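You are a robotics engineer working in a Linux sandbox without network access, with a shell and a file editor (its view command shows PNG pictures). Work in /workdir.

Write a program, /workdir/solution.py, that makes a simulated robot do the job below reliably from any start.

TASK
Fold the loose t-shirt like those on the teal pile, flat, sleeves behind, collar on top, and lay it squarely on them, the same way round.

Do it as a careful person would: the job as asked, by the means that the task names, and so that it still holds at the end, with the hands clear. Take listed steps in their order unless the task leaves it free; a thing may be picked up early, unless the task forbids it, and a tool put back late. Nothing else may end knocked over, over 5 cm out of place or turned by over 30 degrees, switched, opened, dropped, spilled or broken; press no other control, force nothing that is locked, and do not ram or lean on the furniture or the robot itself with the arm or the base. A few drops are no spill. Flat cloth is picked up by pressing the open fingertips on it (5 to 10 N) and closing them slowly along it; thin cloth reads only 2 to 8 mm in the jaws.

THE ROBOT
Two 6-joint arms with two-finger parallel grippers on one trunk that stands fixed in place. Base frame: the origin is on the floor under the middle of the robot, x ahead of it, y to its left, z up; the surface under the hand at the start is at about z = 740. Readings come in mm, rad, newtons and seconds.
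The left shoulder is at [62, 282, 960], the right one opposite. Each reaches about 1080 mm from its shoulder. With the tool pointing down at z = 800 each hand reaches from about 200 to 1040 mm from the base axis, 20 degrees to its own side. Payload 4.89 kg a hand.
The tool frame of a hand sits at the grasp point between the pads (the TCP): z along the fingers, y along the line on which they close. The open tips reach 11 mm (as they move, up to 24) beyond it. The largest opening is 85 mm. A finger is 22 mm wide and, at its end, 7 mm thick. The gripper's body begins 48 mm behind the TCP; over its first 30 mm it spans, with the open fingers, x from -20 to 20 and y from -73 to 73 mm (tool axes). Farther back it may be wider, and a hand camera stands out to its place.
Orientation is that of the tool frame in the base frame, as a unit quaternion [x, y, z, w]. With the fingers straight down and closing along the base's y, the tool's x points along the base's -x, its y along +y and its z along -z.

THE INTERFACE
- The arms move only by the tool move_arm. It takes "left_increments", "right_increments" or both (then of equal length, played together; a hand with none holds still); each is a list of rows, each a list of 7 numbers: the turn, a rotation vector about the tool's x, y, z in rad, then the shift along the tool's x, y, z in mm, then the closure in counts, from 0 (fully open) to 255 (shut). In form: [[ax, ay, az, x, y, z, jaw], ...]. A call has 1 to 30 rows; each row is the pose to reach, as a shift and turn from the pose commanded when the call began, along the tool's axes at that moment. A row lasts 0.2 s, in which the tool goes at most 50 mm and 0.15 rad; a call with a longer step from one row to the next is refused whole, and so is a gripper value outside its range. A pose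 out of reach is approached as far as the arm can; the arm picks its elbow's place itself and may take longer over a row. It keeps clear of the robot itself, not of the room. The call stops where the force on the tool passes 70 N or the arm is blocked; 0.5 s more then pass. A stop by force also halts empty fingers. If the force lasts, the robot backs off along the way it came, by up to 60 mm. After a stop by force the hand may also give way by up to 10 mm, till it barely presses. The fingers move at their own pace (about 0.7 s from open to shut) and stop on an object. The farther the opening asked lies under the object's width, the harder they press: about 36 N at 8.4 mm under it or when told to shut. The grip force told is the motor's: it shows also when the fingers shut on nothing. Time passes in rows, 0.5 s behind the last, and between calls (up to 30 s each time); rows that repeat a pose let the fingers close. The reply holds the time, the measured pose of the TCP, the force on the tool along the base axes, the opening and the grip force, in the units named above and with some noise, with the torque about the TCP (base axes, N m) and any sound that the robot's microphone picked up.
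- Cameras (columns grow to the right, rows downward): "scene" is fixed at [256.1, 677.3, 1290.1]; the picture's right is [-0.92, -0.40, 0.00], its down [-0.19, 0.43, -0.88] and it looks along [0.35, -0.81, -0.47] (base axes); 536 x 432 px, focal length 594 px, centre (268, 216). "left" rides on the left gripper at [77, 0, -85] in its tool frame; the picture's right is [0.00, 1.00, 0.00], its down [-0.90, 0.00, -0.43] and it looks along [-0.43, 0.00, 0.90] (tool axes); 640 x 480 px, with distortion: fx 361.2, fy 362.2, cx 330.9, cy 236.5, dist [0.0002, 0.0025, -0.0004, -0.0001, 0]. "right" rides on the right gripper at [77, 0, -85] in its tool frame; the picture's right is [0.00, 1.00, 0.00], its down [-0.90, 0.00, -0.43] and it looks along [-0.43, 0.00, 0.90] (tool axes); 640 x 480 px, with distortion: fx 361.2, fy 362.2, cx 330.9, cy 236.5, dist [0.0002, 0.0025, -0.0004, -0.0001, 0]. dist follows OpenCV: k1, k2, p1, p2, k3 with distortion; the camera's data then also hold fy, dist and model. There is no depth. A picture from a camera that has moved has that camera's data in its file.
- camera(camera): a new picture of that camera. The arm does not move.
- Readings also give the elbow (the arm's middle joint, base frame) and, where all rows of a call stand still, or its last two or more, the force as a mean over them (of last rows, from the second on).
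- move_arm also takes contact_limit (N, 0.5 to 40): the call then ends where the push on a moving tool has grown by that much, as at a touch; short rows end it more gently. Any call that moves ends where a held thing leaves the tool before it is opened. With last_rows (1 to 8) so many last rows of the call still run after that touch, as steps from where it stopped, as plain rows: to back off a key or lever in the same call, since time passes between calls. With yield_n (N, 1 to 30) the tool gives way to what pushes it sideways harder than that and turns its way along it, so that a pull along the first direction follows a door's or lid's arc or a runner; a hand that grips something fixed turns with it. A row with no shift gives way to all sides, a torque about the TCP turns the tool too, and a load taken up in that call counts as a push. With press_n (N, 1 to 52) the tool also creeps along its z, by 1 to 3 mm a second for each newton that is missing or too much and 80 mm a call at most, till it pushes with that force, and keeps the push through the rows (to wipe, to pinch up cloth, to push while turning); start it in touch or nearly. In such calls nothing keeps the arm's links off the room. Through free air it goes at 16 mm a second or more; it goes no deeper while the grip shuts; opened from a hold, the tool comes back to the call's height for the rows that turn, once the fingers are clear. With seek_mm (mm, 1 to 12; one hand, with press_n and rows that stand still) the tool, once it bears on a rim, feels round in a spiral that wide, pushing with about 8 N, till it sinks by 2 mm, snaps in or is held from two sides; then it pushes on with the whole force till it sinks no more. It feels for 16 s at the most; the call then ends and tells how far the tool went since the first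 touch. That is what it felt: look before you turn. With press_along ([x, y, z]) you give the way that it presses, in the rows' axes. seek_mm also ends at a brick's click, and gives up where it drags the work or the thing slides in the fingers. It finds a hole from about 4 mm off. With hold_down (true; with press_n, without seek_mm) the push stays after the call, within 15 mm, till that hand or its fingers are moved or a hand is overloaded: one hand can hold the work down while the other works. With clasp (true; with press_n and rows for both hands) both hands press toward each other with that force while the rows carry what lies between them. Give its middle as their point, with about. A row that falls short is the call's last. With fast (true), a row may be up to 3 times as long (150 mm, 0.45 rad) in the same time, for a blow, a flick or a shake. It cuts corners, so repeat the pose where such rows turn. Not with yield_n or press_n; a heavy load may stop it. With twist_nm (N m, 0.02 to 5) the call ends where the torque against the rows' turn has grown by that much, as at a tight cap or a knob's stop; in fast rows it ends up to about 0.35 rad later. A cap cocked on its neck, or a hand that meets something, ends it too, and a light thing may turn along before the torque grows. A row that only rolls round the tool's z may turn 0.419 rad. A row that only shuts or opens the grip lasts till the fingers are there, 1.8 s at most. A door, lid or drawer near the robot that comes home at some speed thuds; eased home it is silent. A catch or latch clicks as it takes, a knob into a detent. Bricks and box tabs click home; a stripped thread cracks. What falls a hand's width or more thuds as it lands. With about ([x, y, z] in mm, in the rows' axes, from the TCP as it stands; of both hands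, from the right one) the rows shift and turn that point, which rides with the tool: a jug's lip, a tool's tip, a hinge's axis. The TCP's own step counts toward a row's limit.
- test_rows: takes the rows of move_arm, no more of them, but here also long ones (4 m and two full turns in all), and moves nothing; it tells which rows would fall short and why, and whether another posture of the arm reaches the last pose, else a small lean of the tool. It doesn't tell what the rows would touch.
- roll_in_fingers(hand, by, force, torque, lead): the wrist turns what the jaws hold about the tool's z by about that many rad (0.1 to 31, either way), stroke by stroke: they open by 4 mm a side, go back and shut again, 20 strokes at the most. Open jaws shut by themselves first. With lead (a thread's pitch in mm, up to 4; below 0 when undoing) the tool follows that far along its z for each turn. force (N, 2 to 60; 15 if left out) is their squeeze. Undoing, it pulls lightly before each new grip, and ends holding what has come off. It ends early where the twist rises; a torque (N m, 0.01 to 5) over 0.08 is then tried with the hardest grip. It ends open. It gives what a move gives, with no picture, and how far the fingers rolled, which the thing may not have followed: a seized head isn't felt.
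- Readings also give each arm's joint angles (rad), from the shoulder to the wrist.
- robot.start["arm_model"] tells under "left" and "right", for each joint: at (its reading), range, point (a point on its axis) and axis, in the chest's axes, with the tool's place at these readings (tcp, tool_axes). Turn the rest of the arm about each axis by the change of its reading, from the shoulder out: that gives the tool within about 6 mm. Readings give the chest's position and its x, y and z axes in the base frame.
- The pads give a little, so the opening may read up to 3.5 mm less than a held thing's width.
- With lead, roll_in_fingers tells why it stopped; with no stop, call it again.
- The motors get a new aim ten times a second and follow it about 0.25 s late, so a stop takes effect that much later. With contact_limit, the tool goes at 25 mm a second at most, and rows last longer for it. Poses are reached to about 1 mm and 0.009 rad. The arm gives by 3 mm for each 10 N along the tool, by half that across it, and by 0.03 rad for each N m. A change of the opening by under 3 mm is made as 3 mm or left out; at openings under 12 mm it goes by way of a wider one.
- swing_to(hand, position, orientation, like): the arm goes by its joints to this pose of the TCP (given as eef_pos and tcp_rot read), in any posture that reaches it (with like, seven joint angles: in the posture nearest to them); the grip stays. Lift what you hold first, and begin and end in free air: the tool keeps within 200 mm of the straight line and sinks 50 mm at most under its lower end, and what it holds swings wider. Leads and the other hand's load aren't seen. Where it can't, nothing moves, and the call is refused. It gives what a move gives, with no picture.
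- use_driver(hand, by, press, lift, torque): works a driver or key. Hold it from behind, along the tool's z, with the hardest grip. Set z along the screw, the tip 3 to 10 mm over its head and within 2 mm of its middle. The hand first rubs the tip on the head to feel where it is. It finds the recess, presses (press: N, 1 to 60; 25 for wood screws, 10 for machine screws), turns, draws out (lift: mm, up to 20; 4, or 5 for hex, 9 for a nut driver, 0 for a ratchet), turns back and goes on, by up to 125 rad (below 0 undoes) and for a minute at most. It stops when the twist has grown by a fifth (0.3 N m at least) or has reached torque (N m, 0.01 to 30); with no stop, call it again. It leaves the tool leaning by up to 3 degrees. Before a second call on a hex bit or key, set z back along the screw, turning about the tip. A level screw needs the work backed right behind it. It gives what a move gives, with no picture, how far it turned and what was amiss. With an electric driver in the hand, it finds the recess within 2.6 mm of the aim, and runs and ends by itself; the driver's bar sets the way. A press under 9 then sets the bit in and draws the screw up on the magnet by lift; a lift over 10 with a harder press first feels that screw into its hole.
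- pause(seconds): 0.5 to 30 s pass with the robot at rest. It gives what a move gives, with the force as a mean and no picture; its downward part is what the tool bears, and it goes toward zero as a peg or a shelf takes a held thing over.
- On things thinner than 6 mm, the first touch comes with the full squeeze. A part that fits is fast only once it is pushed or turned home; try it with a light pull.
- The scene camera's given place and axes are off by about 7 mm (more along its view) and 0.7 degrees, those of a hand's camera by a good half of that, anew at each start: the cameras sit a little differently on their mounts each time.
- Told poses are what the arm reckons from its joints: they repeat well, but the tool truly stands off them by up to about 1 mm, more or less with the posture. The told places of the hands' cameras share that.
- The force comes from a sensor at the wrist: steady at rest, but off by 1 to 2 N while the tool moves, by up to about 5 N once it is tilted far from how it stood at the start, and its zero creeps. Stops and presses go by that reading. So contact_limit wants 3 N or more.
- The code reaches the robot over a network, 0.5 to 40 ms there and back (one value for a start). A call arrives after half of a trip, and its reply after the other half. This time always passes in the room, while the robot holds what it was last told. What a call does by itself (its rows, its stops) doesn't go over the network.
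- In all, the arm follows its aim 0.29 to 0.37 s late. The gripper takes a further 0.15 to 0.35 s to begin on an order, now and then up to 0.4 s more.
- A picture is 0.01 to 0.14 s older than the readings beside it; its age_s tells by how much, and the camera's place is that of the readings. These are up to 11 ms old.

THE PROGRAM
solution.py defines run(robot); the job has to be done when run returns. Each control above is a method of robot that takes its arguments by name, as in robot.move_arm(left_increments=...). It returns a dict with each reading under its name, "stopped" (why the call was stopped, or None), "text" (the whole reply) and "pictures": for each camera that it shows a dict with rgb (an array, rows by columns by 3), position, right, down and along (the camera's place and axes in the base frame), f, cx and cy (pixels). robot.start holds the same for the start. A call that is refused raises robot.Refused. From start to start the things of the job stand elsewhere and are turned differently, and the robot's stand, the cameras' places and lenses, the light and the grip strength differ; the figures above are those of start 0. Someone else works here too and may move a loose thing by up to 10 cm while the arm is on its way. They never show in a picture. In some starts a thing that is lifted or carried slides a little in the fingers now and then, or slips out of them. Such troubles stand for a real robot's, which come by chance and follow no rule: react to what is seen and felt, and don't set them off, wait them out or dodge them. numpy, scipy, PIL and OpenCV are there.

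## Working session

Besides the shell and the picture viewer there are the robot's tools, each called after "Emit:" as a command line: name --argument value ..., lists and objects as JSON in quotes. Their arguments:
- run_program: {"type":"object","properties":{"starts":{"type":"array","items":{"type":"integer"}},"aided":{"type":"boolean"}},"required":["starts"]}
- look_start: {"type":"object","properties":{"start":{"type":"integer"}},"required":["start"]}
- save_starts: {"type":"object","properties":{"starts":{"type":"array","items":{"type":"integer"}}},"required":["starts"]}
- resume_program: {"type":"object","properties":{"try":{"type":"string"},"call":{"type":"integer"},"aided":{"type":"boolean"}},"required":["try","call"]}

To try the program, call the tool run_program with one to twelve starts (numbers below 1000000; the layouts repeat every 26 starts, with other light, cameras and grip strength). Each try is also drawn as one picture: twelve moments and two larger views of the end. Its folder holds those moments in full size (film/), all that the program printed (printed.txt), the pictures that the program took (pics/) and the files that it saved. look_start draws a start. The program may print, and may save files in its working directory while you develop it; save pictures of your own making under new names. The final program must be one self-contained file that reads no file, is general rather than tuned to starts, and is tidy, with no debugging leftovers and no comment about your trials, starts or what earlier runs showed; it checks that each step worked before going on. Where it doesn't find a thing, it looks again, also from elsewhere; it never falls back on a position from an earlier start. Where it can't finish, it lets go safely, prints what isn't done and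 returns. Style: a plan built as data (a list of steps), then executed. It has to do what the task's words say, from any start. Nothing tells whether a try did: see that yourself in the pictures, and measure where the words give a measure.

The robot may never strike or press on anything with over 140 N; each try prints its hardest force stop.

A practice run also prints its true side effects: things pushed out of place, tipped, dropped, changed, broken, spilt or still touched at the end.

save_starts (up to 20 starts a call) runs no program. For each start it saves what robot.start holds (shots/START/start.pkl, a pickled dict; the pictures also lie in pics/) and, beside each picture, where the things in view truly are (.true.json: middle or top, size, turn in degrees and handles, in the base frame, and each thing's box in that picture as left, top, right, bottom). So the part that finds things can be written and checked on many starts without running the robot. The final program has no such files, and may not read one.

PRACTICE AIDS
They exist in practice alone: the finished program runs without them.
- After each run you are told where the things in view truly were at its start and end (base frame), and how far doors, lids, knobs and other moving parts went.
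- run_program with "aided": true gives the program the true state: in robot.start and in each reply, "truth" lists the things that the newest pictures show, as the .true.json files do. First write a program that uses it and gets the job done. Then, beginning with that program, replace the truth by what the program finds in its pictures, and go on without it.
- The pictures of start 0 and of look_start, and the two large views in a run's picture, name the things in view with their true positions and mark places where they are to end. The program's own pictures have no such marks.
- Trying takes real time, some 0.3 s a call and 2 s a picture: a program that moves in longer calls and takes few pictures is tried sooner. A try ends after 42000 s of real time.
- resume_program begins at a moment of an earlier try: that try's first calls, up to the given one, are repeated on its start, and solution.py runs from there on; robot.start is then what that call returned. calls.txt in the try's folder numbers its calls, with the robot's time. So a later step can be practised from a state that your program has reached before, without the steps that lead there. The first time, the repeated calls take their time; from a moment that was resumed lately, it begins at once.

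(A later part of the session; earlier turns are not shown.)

View /workdir/dev/sheet0.png

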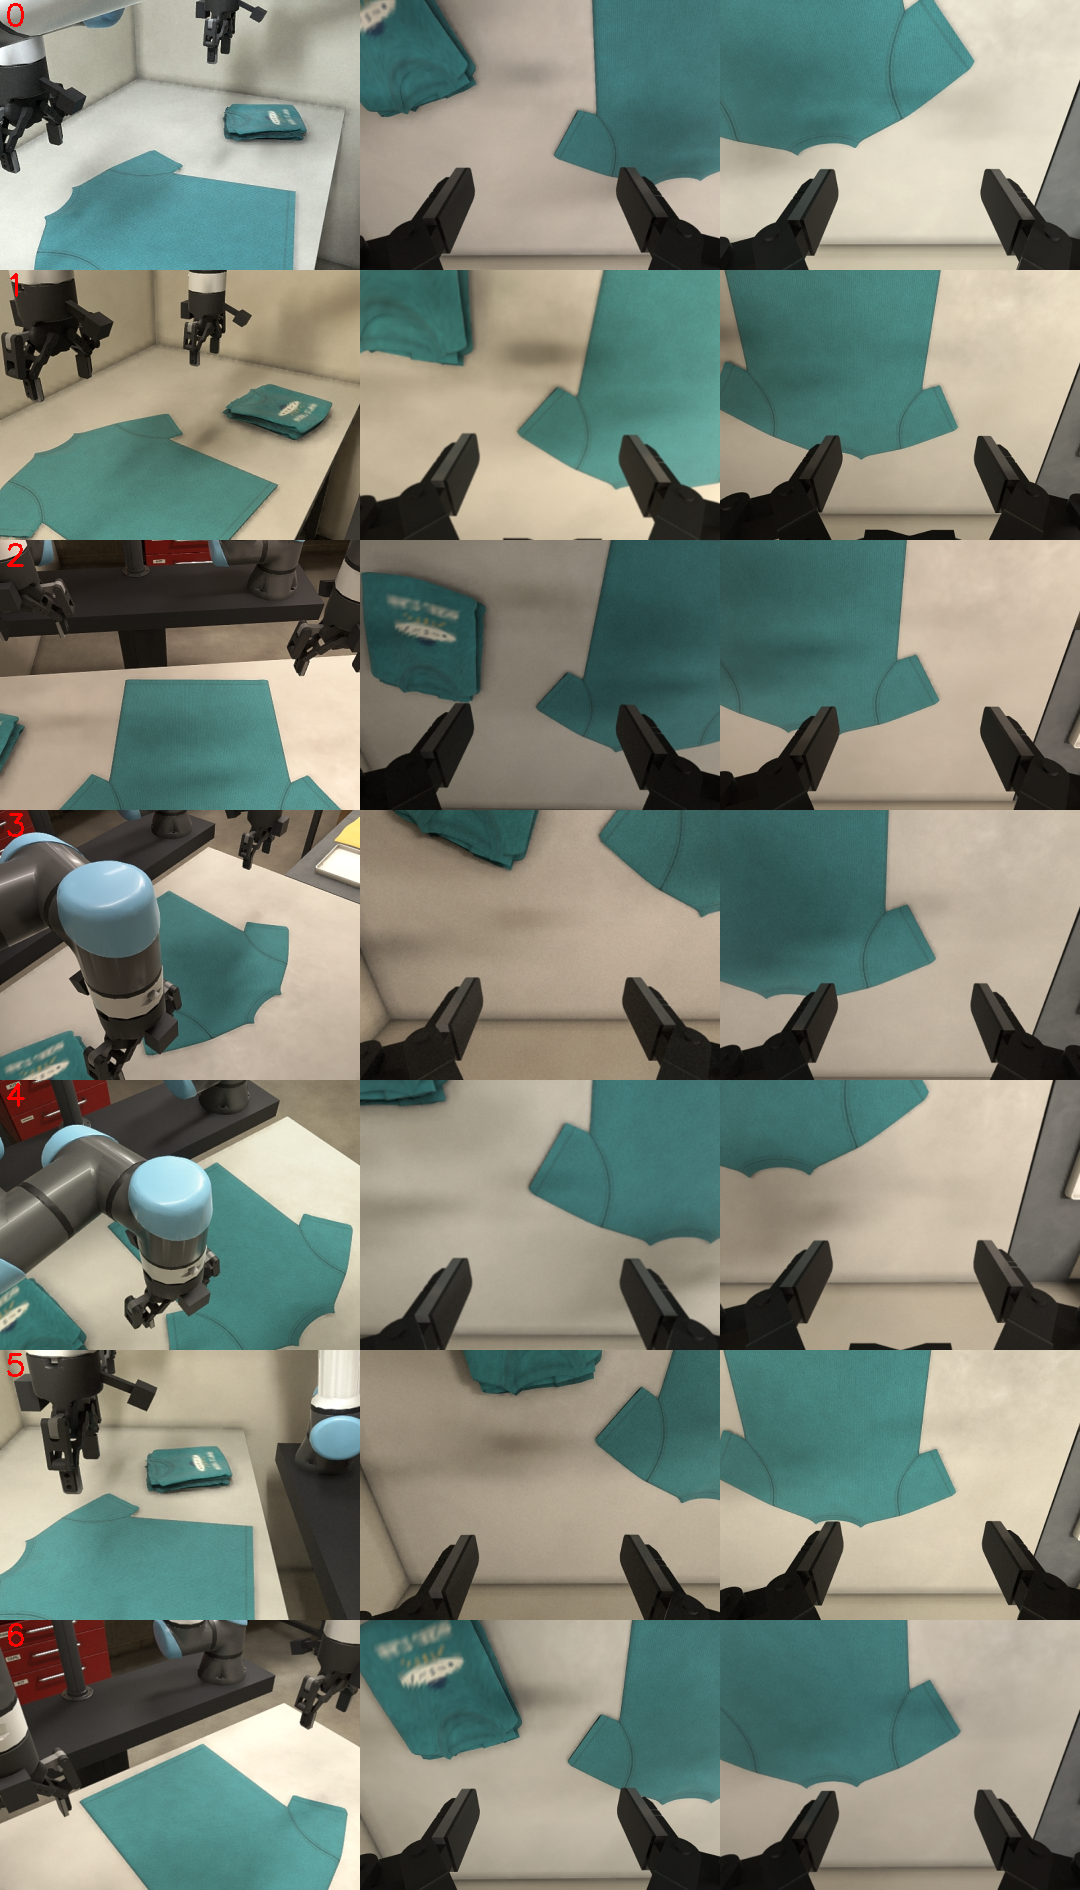

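View /workdir/dev/sheet7.png

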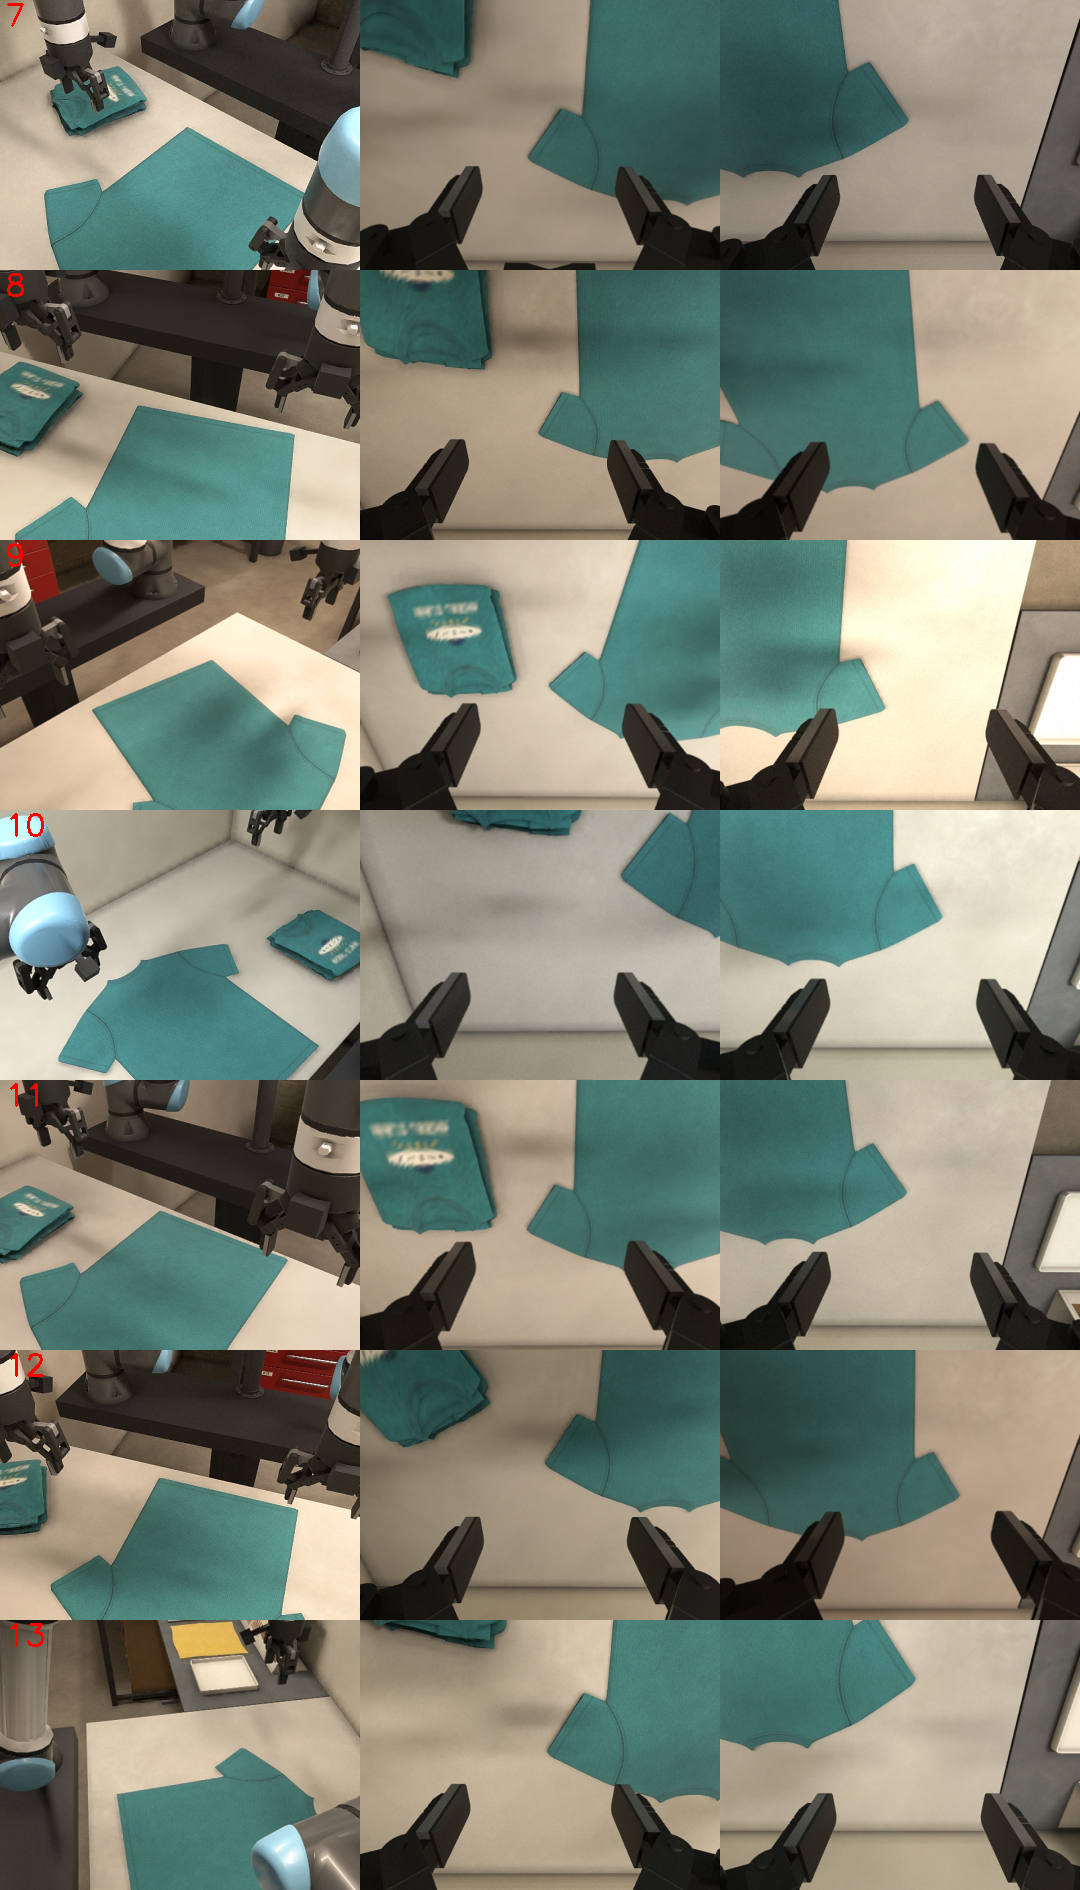

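Emit:
look_start --start 2

```text
time_s: 0.0
left_eef_pos: [637.5, 321.7, 1027.1]
left_tcp_rot: [0.0, 1.0, 0.0, 0.0]
left_contact_force: [0.0, 0.0, 0.0]
left_moment: [0.0, 0.0, 0.0]
left_gripper_width: 85.2
left_finger_force: 0.0
left_joint angles: [-0.063, 0.22, 0.0, 1.623, 1.845, 1.571, -0.061]
left_elbow: [152.9, 419.1, 1374.9]
right_eef_pos: [541.3, -143.1, 1058.8]
right_tcp_rot: [0.0, 1.0, 0.0, 0.0]
right_contact_force: [0.0, 0.0, 0.0]
right_moment: [0.0, 0.0, 0.0]
right_gripper_width: 85.2
right_finger_force: 0.0
right_joint angles: [0.279, 0.131, 0.0, 1.648, 1.778, 1.571, 0.279]
right_elbow: [111.0, -398.1, 1381.0]
chest position: [-0.0, -0.0, 960.0]
chest axes: [[1.0, 0.0, 0.0], [0.0, 1.0, 0.0], [0.0, 0.0, 1.0]]
pictures: runs/003_start2/pics/000_scene.png, runs/003_start2/pics/000_right.png, runs/003_start2/pics/000_left.png
```

```bash
cd /workdir; cat > dev/lib0.py <<'E'
import numpy as np, cv2, time
from scipy.spatial.transform import Rotation as Rot, Slerp
DOWN=Rot.from_quat([0,1,0,0])
def ori(yaw=0,pitch=0,roll=0):
    """deg; pitch>0 tips fingers toward the hand's -x(back), roll about x"""
    return Rot.from_euler('z',yaw,degrees=True)*Rot.from_euler('y',pitch,degrees=True)*Rot.from_euler('x',roll,degrees=True)*DOWN
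def jaw(w): return float(np.clip(255*(1-w/85.),0,255))
class Bot:
    def __init__(s,robot):
        s.r=robot; s.last=robot.start; s.p={}; s.R={}; s.j={}
        s.sync()
        for h in('left','right'):
            w=s.last[h+'_gripper_width']; s.j[h]=255 if s.last[h+'_finger_force']>5 else jaw(w)
    def sync(s,hands=('left','right')):
        for h in hands:
            s.p[h]=np.array(s.last[h+'_eef_pos'],float); s.R[h]=Rot.from_quat(s.last[h+'_tcp_rot'])
    def show(s,tag=''):
        l=s.last
        print(tag,'t=%.1f'%l['time_s'],*[f"{h[0].upper()} {l[h+'_eef_pos']} F{l[h+'_contact_force']} w{l[h+'_gripper_width']} g{l[h+'_finger_force']}" for h in('left','right')],l['stopped'] or '',flush=True)
    def rows(s,paths,**kw):
        """paths: hand -> list of (p,R,jaw)"""
        n=len(next(iter(paths.values())))
        for a in range(0,n,30):
            args={}
            for h,path in paths.items():
                Ri=s.R[h].inv()
                args[h+'_increments']=[[*map(float,(Ri*R).as_rotvec()),*map(float,Ri.apply(p-s.p[h])),float(j)] for p,R,j in path[a:a+30]]
            s.last=s.r.move_arm(**args,**kw)
            for h,path in paths.items():
                s.p[h],s.R[h],s.j[h]=path[a:a+30][-1]
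            if s.last['stopped'] or kw.get('press_n') or kw.get('contact_limit'):
                s.sync(paths)
                if s.last['stopped']:
                    print('STOP',s.last['stopped']); break
        return s.last
    def go(s,step=45,astep=.14,n=None,hold=0,kw={},**goals):
        """goals: hand=(p,R,width) any may be None, or list of these"""
        goals={h:(g if isinstance(g,list) else [g]) for h,g in goals.items()}
        cur={h:(s.p[h],s.R[h],s.j[h]) for h in goals}; paths={h:[] for h in goals}
        for k in range(len(next(iter(goals.values())))):
            nxt={}; m=n or 1
            for h,g in goals.items():
                p,R,w=g[k]; c=cur[h]
                nxt[h]=(c[0] if p is None else np.array(p,float),c[1] if R is None else R,c[2] if w is None else jaw(w))
                m=max(m,int(np.ceil(np.linalg.norm(nxt[h][0]-c[0])/step)),int(np.ceil((c[1].inv()*nxt[h][1]).magnitude()/astep)))
            for h in goals:
                c,e=cur[h],nxt[h]; rv=(c[1].inv()*e[1]).as_rotvec()
                for i in range(1,m+1):
                    t=i/m; paths[h].append((c[0]+t*(e[0]-c[0]),c[1]*Rot.from_rotvec(t*rv),c[2]+t*(e[2]-c[2])))
            cur=nxt
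        for h in goals: paths[h]+=[paths[h][-1]]*hold
        return s.rows(paths,**kw)
    def pic(s,c): return s.r.camera(camera=c)['pictures'][c]
E
cat > solution.py <<'E'
import sys,os,time
def run(robot):
    print(os.getcwd(),os.listdir('.'),os.path.exists('/workdir/dev/lib0.py'))
    exec(open('/workdir/dev/lib0.py').read(),globals())
    b=Bot(robot)
    print(robot.start.get('truth'))
    t=time.time()
    r=b.go(left=([380,120,1200],ori(0,15),None),right=([420,-430,1000],ori(0,20),None))
    print(time.time()-t,r['text'],list(r['pictures']),list(r))
    b.pic('left');b.pic('right');b.pic('scene')
    print(time.time()-t)
    b.go(right=([330,-480,860],ori(20,-25),None)); b.show()
    b.pic('right')
    b.go(right=([500,-230,900],ori(-70,-25),None)); b.show()
    b.pic('right')
    b.go(right=([450,-440,900],ori(23,25),None)); b.show()
    b.pic('right')
E
```

```text
(no output)
```

Emit:
run_program --starts '[0]' --aided true

```text
start 0: the program ran to its end; ended at 9 s after 10 calls; force stops 0; side effects: none; picture: runs/004_start0/film.png
truly, at the start (base frame, mm): teal t-shirt middle [540.0, 103.0, 742.0], its own corners (two of the hem, then the upper outer ends) [[310.0, -115.0, 742.0], [256.0, 246.0, 742.0], [625.0, 393.0, 743.0], [706.0, -150.0, 743.0]], the middle of its top edge [761.0, 136.0, 742.0], 100% lying open; folded teal t-shirt middle [463.0, -438.0, 771.0], turned -67.0 degrees; folded teal t-shirt middle [470.0, -429.0, 750.0], turned -69.0 degrees
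truly, at the end (base frame, mm): teal t-shirt middle [540.0, 103.0, 742.0], its own corners (two of the hem, then the upper outer ends) [[310.0, -115.0, 742.0], [256.0, 246.0, 742.0], [625.0, 393.0, 743.0], [706.0, -150.0, 743.0]], the middle of its top edge [761.0, 136.0, 742.0], 100% lying open; folded teal t-shirt middle [463.0, -438.0, 771.0], turned -67.0 degrees; folded teal t-shirt middle [470.0, -429.0, 750.0], turned -69.0 degrees
/workdir/runs/004_start0 ['.link', 'solution.py', 'printed.txt', 'pics'] True
[{'name': 'teal t-shirt', 'centre': [540.0, 103.0, 742.0], 'corners': [[256.0, 246.0, 742.0], [310.0, -115.0, 742.0], [706.0, -150.0, 743.0], [625.0, 393.0, 743.0]], 'top_z': 747.0, 'own_corners': [[310.0, -115.0, 742.0], [256.0, 246.0, 742.0], [625.0, 393.0, 743.0], [706.0, -150.0, 743.0]], 'lies_open': 1.0, 'neck': [761.0, 136.0, 742.0]}, {'name': 'folded teal t-shirt', 'centre': [463.0, -438.0, 771.0], 'size': [215.0, 244.0, 21.0], 'yaw': -67.0, 'tilt': 0, 'foot_top_z': [761.0, 781.0]}, {'name': 'folded teal t-shirt', 'centre': [470.0, -429.0, 750.0], 'size': [215.0, 244.0, 21.0], 'yaw': -69.0, 'tilt': 0, 'foot_top_z': [738.0, 762.0]}]
7.35725212097168 time_s: 2.8
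left_eef_pos: [379.8, 120.0, 1200.2]
left_tcp_rot: [0.0, 0.991, 0.002, -0.131]
left_contact_force: [-0.4, 0.6, 0.3]
left_moment: [-0.07, -0.03, 0.03]
left_gripper_width: 85.1
left_finger_force: 0.0
left_joint angles: [0.387, -0.035, 0.0, 1.415, 1.138, 1.477, 0.375]
left_elbow: [44.0, 419.0, 1385.0]
right_eef_pos: [419.6, -430.1, 1000.3]
right_tcp_rot: [0.001, 0.985, 0.001, -0.173]
right_contact_force: [-0.6, 0.3, -0.7]
right_moment: [-0.01, -0.03, 0.02]
right_gripper_width: 85.1
right_finger_force: 0.0
right_joint angles: [-0.332, -0.108, 0.0, 1.995, 1.559, 1.681, -0.311]
right_elbow: [19.0, -399.1, 1383.2]
left joints allow a turn about the tool's z of: [3.316, -2.618]
right joints allow a turn about the tool's z of: [3.316, -2.618]
chest position: [0.1, -0.1, 960.1]
chest axes: [[1.0, 0.0, 0.0], [0.0, 1.0, 0.0001], [0.0, -0.0001, 1.0]] [] ['stopped', 'text', 'time_s', 'left_eef_pos', 'left_tcp_rot', 'left_contact_force', 'left_moment', 'left_gripper_width', 'left_finger_force', 'left_joint angles', 'left_elbow', 'right_eef_pos', 'right_tcp_rot', 'right_contact_force', 'right_moment', 'right_gripper_width', 'right_finger_force', 'right_joint angles', 'right_elbow', "left joints allow a turn about the tool's z of", "right joints allow a turn about the tool's z of", 'chest position', 'chest axes', 'truth', 'pictures']
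10.224837064743042
 t=5.0 L [380.0, 120.1, 1200.4] F[0.1, 0.4, 0.1] w85.1 g0.1 R [340.2, -474.2, 876.5] F[-0.3, 0.0, 1.3] w85.1 g0.0 
 t=5.9 L [380.0, 120.1, 1200.4] F[-0.1, 0.4, 0.2] w85.1 g0.1 R [343.1, -470.8, 877.2] F[0.0, -0.8, 1.0] w85.1 g0.0 
 t=9.2 L [380.1, 120.1, 1200.3] F[0.5, 0.3, 0.4] w85.1 g0.0 R [548.5, -533.3, 859.2] F[-0.1, -0.3, 1.0] w85.1 g0.0
```

```bash
cd /workdir; ls runs/004_start0 runs/004_start0/*/; cat runs/004_start0/calls.txt | cut -c1-300; cat > dev/tile.py <<'E'
import sys,cv2,numpy as np
# tile.py out cols width files...
out,cols,w=sys.argv[1],int(sys.argv[2]),int(sys.argv[3]); ims=[]
for f in sys.argv[4:]:
    im=cv2.imread(f); im=cv2.resize(im,(w,w*3//4),interpolation=cv2.INTER_AREA); cv2.putText(im,f.split('/')[-1][:-4],(3,14),0,.45,(0,0,255),1); ims.append(im)
while len(ims)%cols: ims.append(np.zeros_like(ims[0]))
cv2.imwrite(out,np.vstack([np.hstack(ims[i:i+cols]) for i in range(0,len(ims),cols)]))
E
python3 dev/tile.py dev/t.png 2 640 runs/004_start0/pics/*.png
```

```text
runs/004_start0:
calls.txt
film
film.png
pics
printed.txt
solution.py

runs/004_start0/film/:
00_0s.png
01_0s.png
02_3s.png
03_3s.png
04_3s.png
05_3s.png
06_9s.png
07_9s.png
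08_9s.png
09_9s.png
10_9s.png
11_9s.png

runs/004_start0/pics/:
000_left.json
000_left.png
000_right.json
000_right.png
000_scene.json
000_scene.png
002_left.json
002_left.png
003_right.json
003_right.png
004_scene.json
004_scene.png
006_right.json
006_right.png
008_right.json
008_right.png
011_right.json
011_right.png
1 2.8 s move_arm
2 2.8 s camera
3 2.9 s camera
4 2.9 s camera
5 5.0 s move_arm
6 5.0 s camera
7 5.9 s move_arm
8 5.9 s camera
9 9.2 s move_arm
10 9.2 s camera
```

View /workdir/runs/004_start0/film.png

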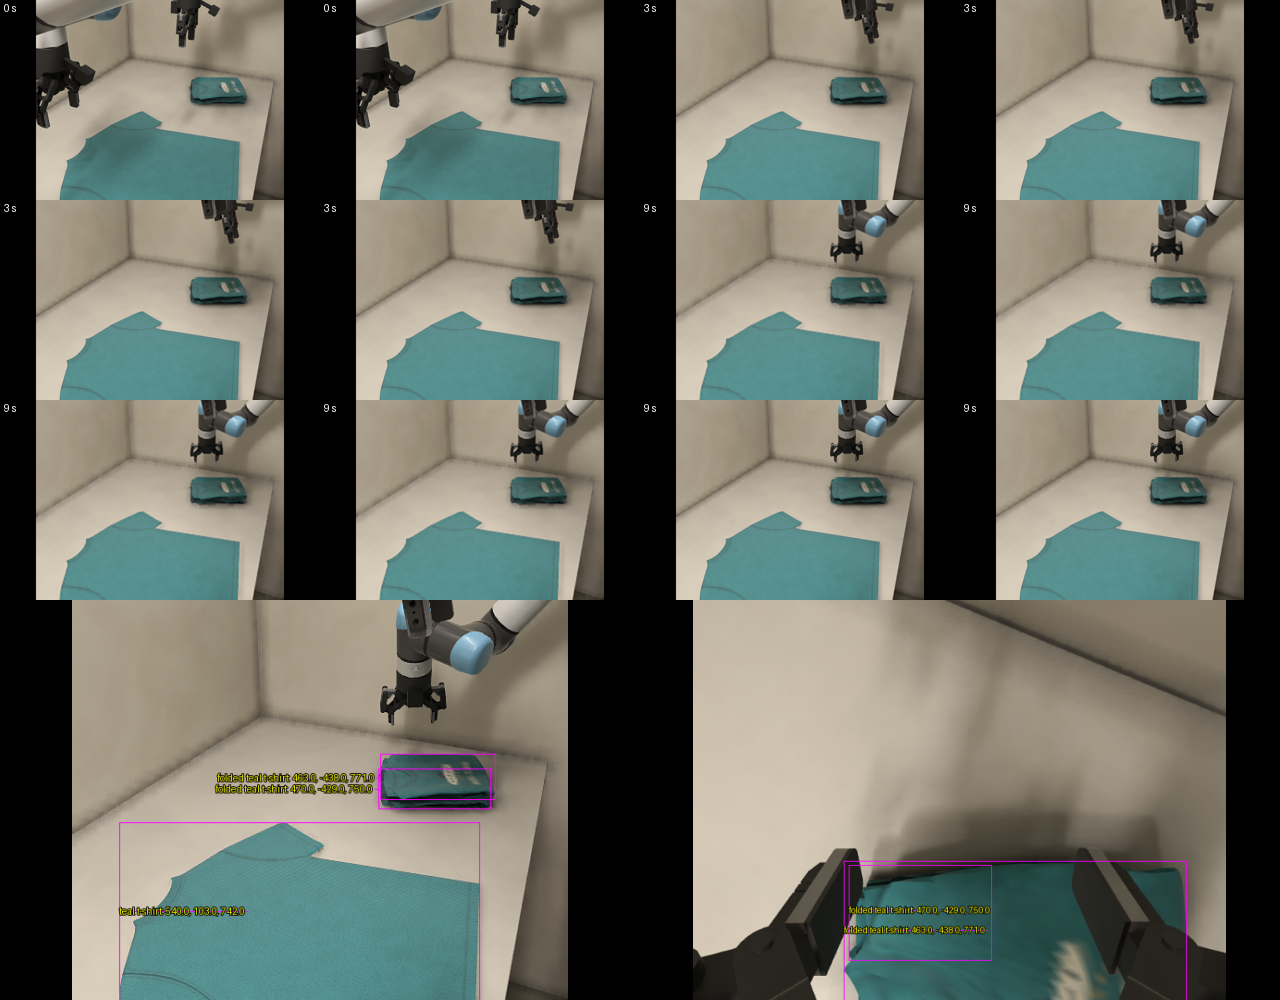

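View /workdir/runs/004_start0/pics/003_right.png

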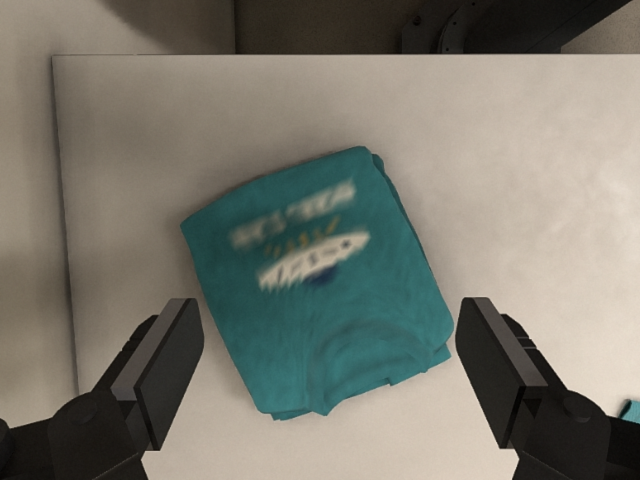

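View /workdir/runs/004_start0/pics/002_left.png

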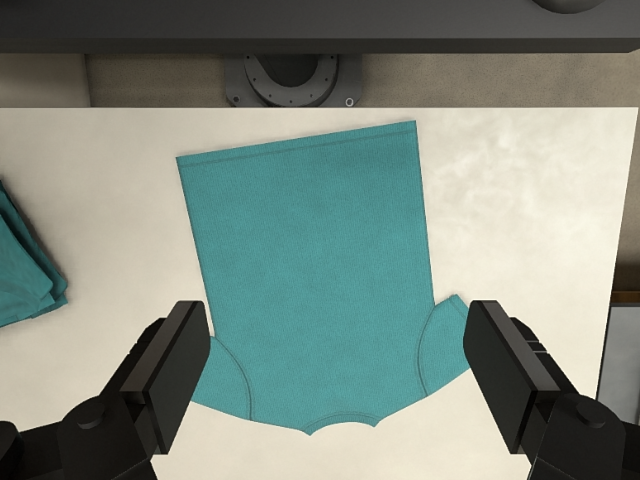

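View /workdir/runs/004_start0/pics/008_right.png

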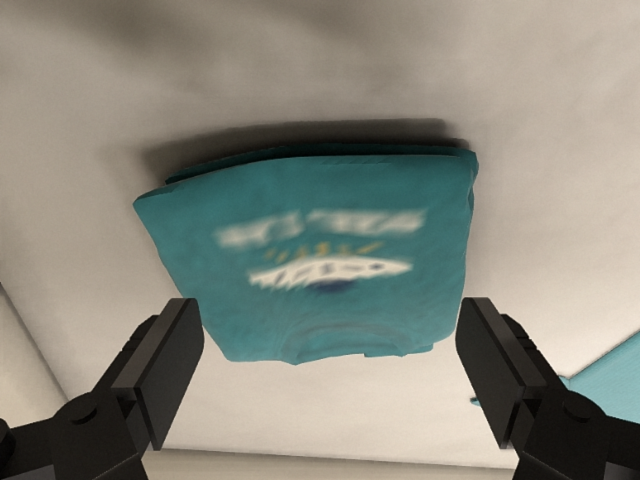

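```bash
cd /workdir; cat >> dev/lib0.py <<'E'
def project(pic,P):
    d=np.asarray(P,float)-np.array(pic['position']); z=d@np.array(pic['along'])
    x=d@np.array(pic['right'])/z; y=d@np.array(pic['down'])/z
    if 'dist' in pic:
        k1,k2,p1,p2,k3=pic['dist']; r=x*x+y*y; g=1+r*(k1+r*(k2+r*k3))
        x,y=x*g+2*p1*x*y+p2*(r+2*x*x),y*g+p1*(r+2*y*y)+2*p2*x*y
    return np.stack([pic['f']*x+pic['cx'],pic.get('fy',pic['f'])*y+pic['cy']],-1)
def ortho(pic,c,yaw,half=(300,330),z=742,res=1.):
    """up = along yaw direction, left = its left"""
    u=np.arange(half[0],-half[0],-res); v=np.arange(half[1],-half[1],-res)
    U,V=np.meshgrid(u,v,indexing='ij'); a=np.radians(yaw)
    P=np.stack([c[0]+U*np.cos(a)-V*np.sin(a),c[1]+U*np.sin(a)+V*np.cos(a),np.full(U.shape,float(z))],-1)
    m=project(pic,P).astype(np.float32)
    return cv2.remap(pic['rgb'],m[...,0],m[...,1],cv2.INTER_LINEAR)
def loadpic(f):
    import json
    p=json.load(open(f[:-4]+'.json')); p['rgb']=cv2.imread(f)[:,:,::-1].copy(); return p
def grid(im,half,res=1.,step=50):
    im=im[:,:,::-1].copy(); ov=im.copy()
    for u in range(-(half[0]//step)*step,half[0],step):
        y=int((half[0]-u)/res); cv2.line(ov,(0,y),(im.shape[1],y),(0,0,255),1); cv2.putText(im,str(u),(0,y),0,.35,(0,0,0),1); cv2.putText(ov,str(u),(0,y),0,.35,(0,0,0),1)
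    for v in range(-(half[1]//step)*step,half[1],step):
        x=int((half[1]-v)/res); cv2.line(ov,(x,0),(x,im.shape[0]),(0,0,255),1); cv2.putText(im,str(v),(x,10),0,.35,(0,0,0),1); cv2.putText(ov,str(v),(x,10),0,.35,(0,0,0),1)
    return cv2.addWeighted(im,.75,ov,.25,0)
E
python3 - <<'E'
exec(open('dev/lib0.py').read())
p=loadpic('runs/004_start0/pics/002_left.png')
h=np.array([283,65.5]); n=np.array([761,136]); yaw=np.degrees(np.arctan2(*(n-h)[::-1])); d=(n-h)/np.linalg.norm(n-h)
print(yaw,np.linalg.norm(n-h))
a=grid(ortho(p,h+250*d,yaw),(300,330))
p=loadpic('runs/004_start0/pics/003_right.png')
b=grid(ortho(p,[463,-438],23,(150,150),781,.5),(150,150),.5)
cv2.imwrite('dev/t.png',np.hstack([a,b]))
for q in [[310.0, -115.0], [256.0, 246.0], [625.0, 393.0], [706.0, -150.0]]:
    e=np.array(q)-h; print(e@d,e@[-d[1],d[0]])
E
```

```text
8.39004044562202 483.1710359696657
0.3740911324232347 -182.5078356011726
-0.3740911324232347 182.5078356011726
386.1256907206516 274.0934164942669
387.02909752177334 -274.9140368760418
```

View /workdir/dev/t.png

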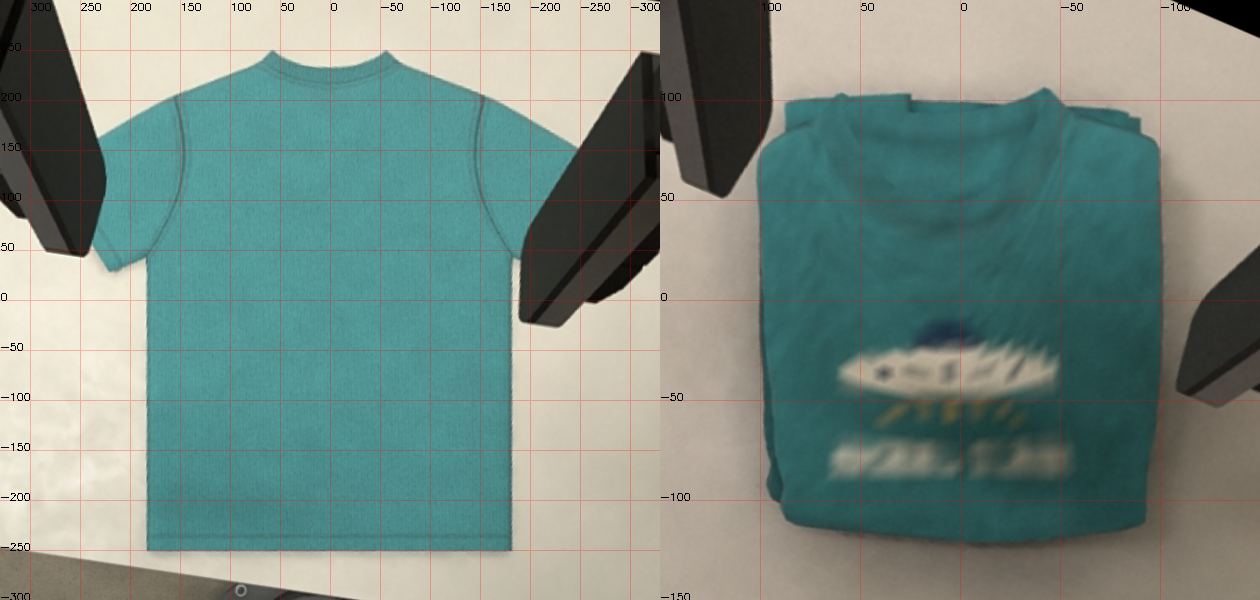

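```bash
cd /workdir; cat >> dev/lib0.py <<'E'
def tip(w): return 24-13*(w/85.)**2
def truth(b,name='teal t-shirt'):
    for t in b.last.get('truth',[]) or []:
        if t['name']==name: return t
class Frame:
    def __init__(s,t):
        c=np.array(t['own_corners'])[:,:2]; s.o=(c[0]+c[1])/2; d=np.array(t['neck'][:2])-s.o; s.d=d/np.linalg.norm(d); s.n=np.array([-s.d[1],s.d[0]]); s.yaw=np.degrees(np.arctan2(s.d[1],s.d[0]))
    def __call__(s,u,v,z=0): return np.array([*(s.o+u*s.d+v*s.n),740+z])
def lookat(eye,target,up=(0,0,1)):
    """tool pose whose camera is at eye and looks at target; picture up ~ up"""
    eye=np.array(eye,float); a=np.array(target,float)-eye; a/=np.linalg.norm(a)
    r=np.cross(a,up); r/=np.linalg.norm(r); d=np.cross(a,r)
    C=np.array([[0,1,0],[-.9027,0,-.4304],[-.4304,0,.9027]]).T
    R=Rot.from_matrix(np.stack([r,d,a],1)@C.T)
    return eye-R.apply([77,0,-85]),R
def pinch(b,press=7,n=8,**g):
    """g: hand=(xy,R,w)"""
    b.go(**{h:([p[0],p[1],740+tip(w)+14],R,w) for h,(p,R,w) in g.items()},hold=1)
    for h,(p,R,w) in g.items():
        b.go(**{h:([p[0],p[1],740+tip(w)-5],None,None)},step=3,kw=dict(contact_limit=3)); b.show('touch')
    b.go(**{h:(None,None,None) for h in g},n=3,kw=dict(press_n=press)); b.show('press')
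    b.go(**{h:(None,None,0) for h in g},n=n,hold=2,kw=dict(press_n=press)); b.show('shut')
E
cat > solution.py <<'E'
import sys,os,time
def run(robot):
    exec(open('/workdir/dev/lib0.py').read(),globals())
    b=Bot(robot); S=Frame(truth(Bot(robot)))
    t=time.time()
    g=S(120,-160)
    p,R=lookat(S(170,30,170),S(120,-160,0),(0,0,-1))
    b.go(left=(p,R,None),right=(S(120,-160,100),ori(S.yaw),40)); b.show()
    pinch(b,right=(g,ori(S.yaw),40))
    print(b.last['text'])
    b.pic('left');b.pic('right')
    b.go(right=(b.p['right']+[0,0,40],None,None),step=15); b.show()
    b.pic('left');b.pic('right');b.pic('scene')
    b.go(right=(b.p['right']+[0,0,60],None,None),step=15); b.show()
    b.pic('left');b.pic('right');b.pic('scene')
    print(time.time()-t)
E
```

```text
(no output)
```

Emit:
run_program --starts '[0]' --aided true

```text
start 0: the program ran to its end; ended at 19 s after 15 calls; force stops 0; side effects: club tee is still touched; picture: runs/005_start0/film.png
truly, at the start (base frame, mm): teal t-shirt middle [540.0, 103.0, 742.0], its own corners (two of the hem, then the upper outer ends) [[310.0, -115.0, 742.0], [256.0, 246.0, 742.0], [625.0, 393.0, 743.0], [706.0, -150.0, 743.0]], the middle of its top edge [761.0, 136.0, 742.0], 100% lying open; folded teal t-shirt middle [463.0, -438.0, 771.0], turned -67.0 degrees; folded teal t-shirt middle [470.0, -429.0, 750.0], turned -69.0 degrees
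truly, at the end (base frame, mm): teal t-shirt middle [526.0, 72.0, 754.0], its own corners (two of the hem, then the upper outer ends) [[396.0, -131.0, 787.0], [243.0, 178.0, 742.0], [601.0, 362.0, 742.0], [666.0, -174.0, 742.0]], the middle of its top edge [739.0, 107.0, 742.0], 93% lying open; folded teal t-shirt middle [470.0, -429.0, 750.0], turned -69.0 degrees; folded teal t-shirt middle [463.0, -438.0, 771.0], turned -67.0 degrees
 t=3.6 L [435.3, 15.8, 863.1] F[-0.1, 0.1, 1.1] w85.1 g0.0 R [424.4, -75.6, 840.3] F[0.1, -0.2, 0.3] w40.3 g0.0 
STOP stopped in row 6 (right hand): the force on the tool changed by as much as was asked; the commanded pose now lies on the row's line, as far along as the tool got
touch t=6.7 L [435.5, 15.9, 863.1] F[0.2, 0.3, 1.1] w85.1 g0.0 R [425.3, -75.0, 764.7] F[0.3, 0.4, 2.5] w40.3 g0.7 stopped in row 6 (right hand): the force on the tool changed by as much as was asked; the commanded pose now lies on the row's line, as far along as the tool got
press t=8.0 L [435.3, 15.9, 863.2] F[0.2, 0.1, 1.0] w85.1 g0.0 R [425.5, -74.6, 763.9] F[-0.1, -0.2, 7.6] w40.8 g0.9 
shut t=16.1 L [435.4, 15.9, 863.2] F[0.2, 0.0, 1.2] w85.1 g0.1 R [425.1, -74.5, 766.1] F[0.9, 0.0, 8.1] w5.1 g5.9 
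time_s: 16.1
left_eef_pos: [435.4, 15.9, 863.2]
left_tcp_rot: [0.729, 0.653, -0.153, 0.139]
left_contact_force: [0.2, 0.0, 1.2]
left_mean force: [0.19, 0.06, 1.07]
left_moment: [0.07, 0.04, 0.01]
left_gripper_width: 85.1
left_finger_force: 0.1
left_joint angles: [0.398, 0.281, 0.0, 2.145, 2.553, 1.175, -1.258]
left_elbow: [166.0, 368.0, 1368.0]
right_eef_pos: [425.1, -74.5, 766.1]
right_tcp_rot: [-0.071, 0.997, 0.002, 0.001]
right_contact_force: [0.9, 0.0, 8.1]
right_mean force: [-0.19, 0.73, 7.38]
right_moment: [0.04, 0.02, 0.0]
right_gripper_width: 5.1
right_finger_force: 5.9
right_joint angles: [0.487, 0.443, 0.0, 2.159, 2.606, 1.569, 0.346]
right_elbow: [218.1, -329.0, 1344.1]
right joints allow a turn about the tool's z of: [2.618, -3.316]
chest position: [0.0, -0.0, 960.1]
chest axes: [[1.0, 0.0, 0.0001], [0.0, 1.0, 0.0], [-0.0001, 0.0, 1.0]]
 t=17.4 L [435.4, 15.9, 863.1] F[0.0, -0.1, 1.1] w85.1 g0.1 R [425.2, -74.4, 803.4] F[0.1, -0.1, -0.7] w4.8 g4.7 
 t=19.0 L [435.4, 15.8, 863.1] F[0.2, -0.1, 1.2] w85.1 g0.0 R [424.6, -74.8, 863.2] F[0.3, 0.9, -0.3] w4.8 g4.7 
294.3674702644348
```

```bash
cd /workdir; ls runs/005_start0/pics/*.png; python3 dev/tile.py dev/t.png 3 520 $(ls runs/005_start0/pics/*.png | grep -v 000_)
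```

```text
runs/005_start0/pics/000_left.png
runs/005_start0/pics/000_right.png
runs/005_start0/pics/000_scene.png
runs/005_start0/pics/008_left.png
runs/005_start0/pics/009_right.png
runs/005_start0/pics/011_left.png
runs/005_start0/pics/012_right.png
runs/005_start0/pics/013_scene.png
runs/005_start0/pics/015_left.png
runs/005_start0/pics/016_right.png
runs/005_start0/pics/017_scene.png
```

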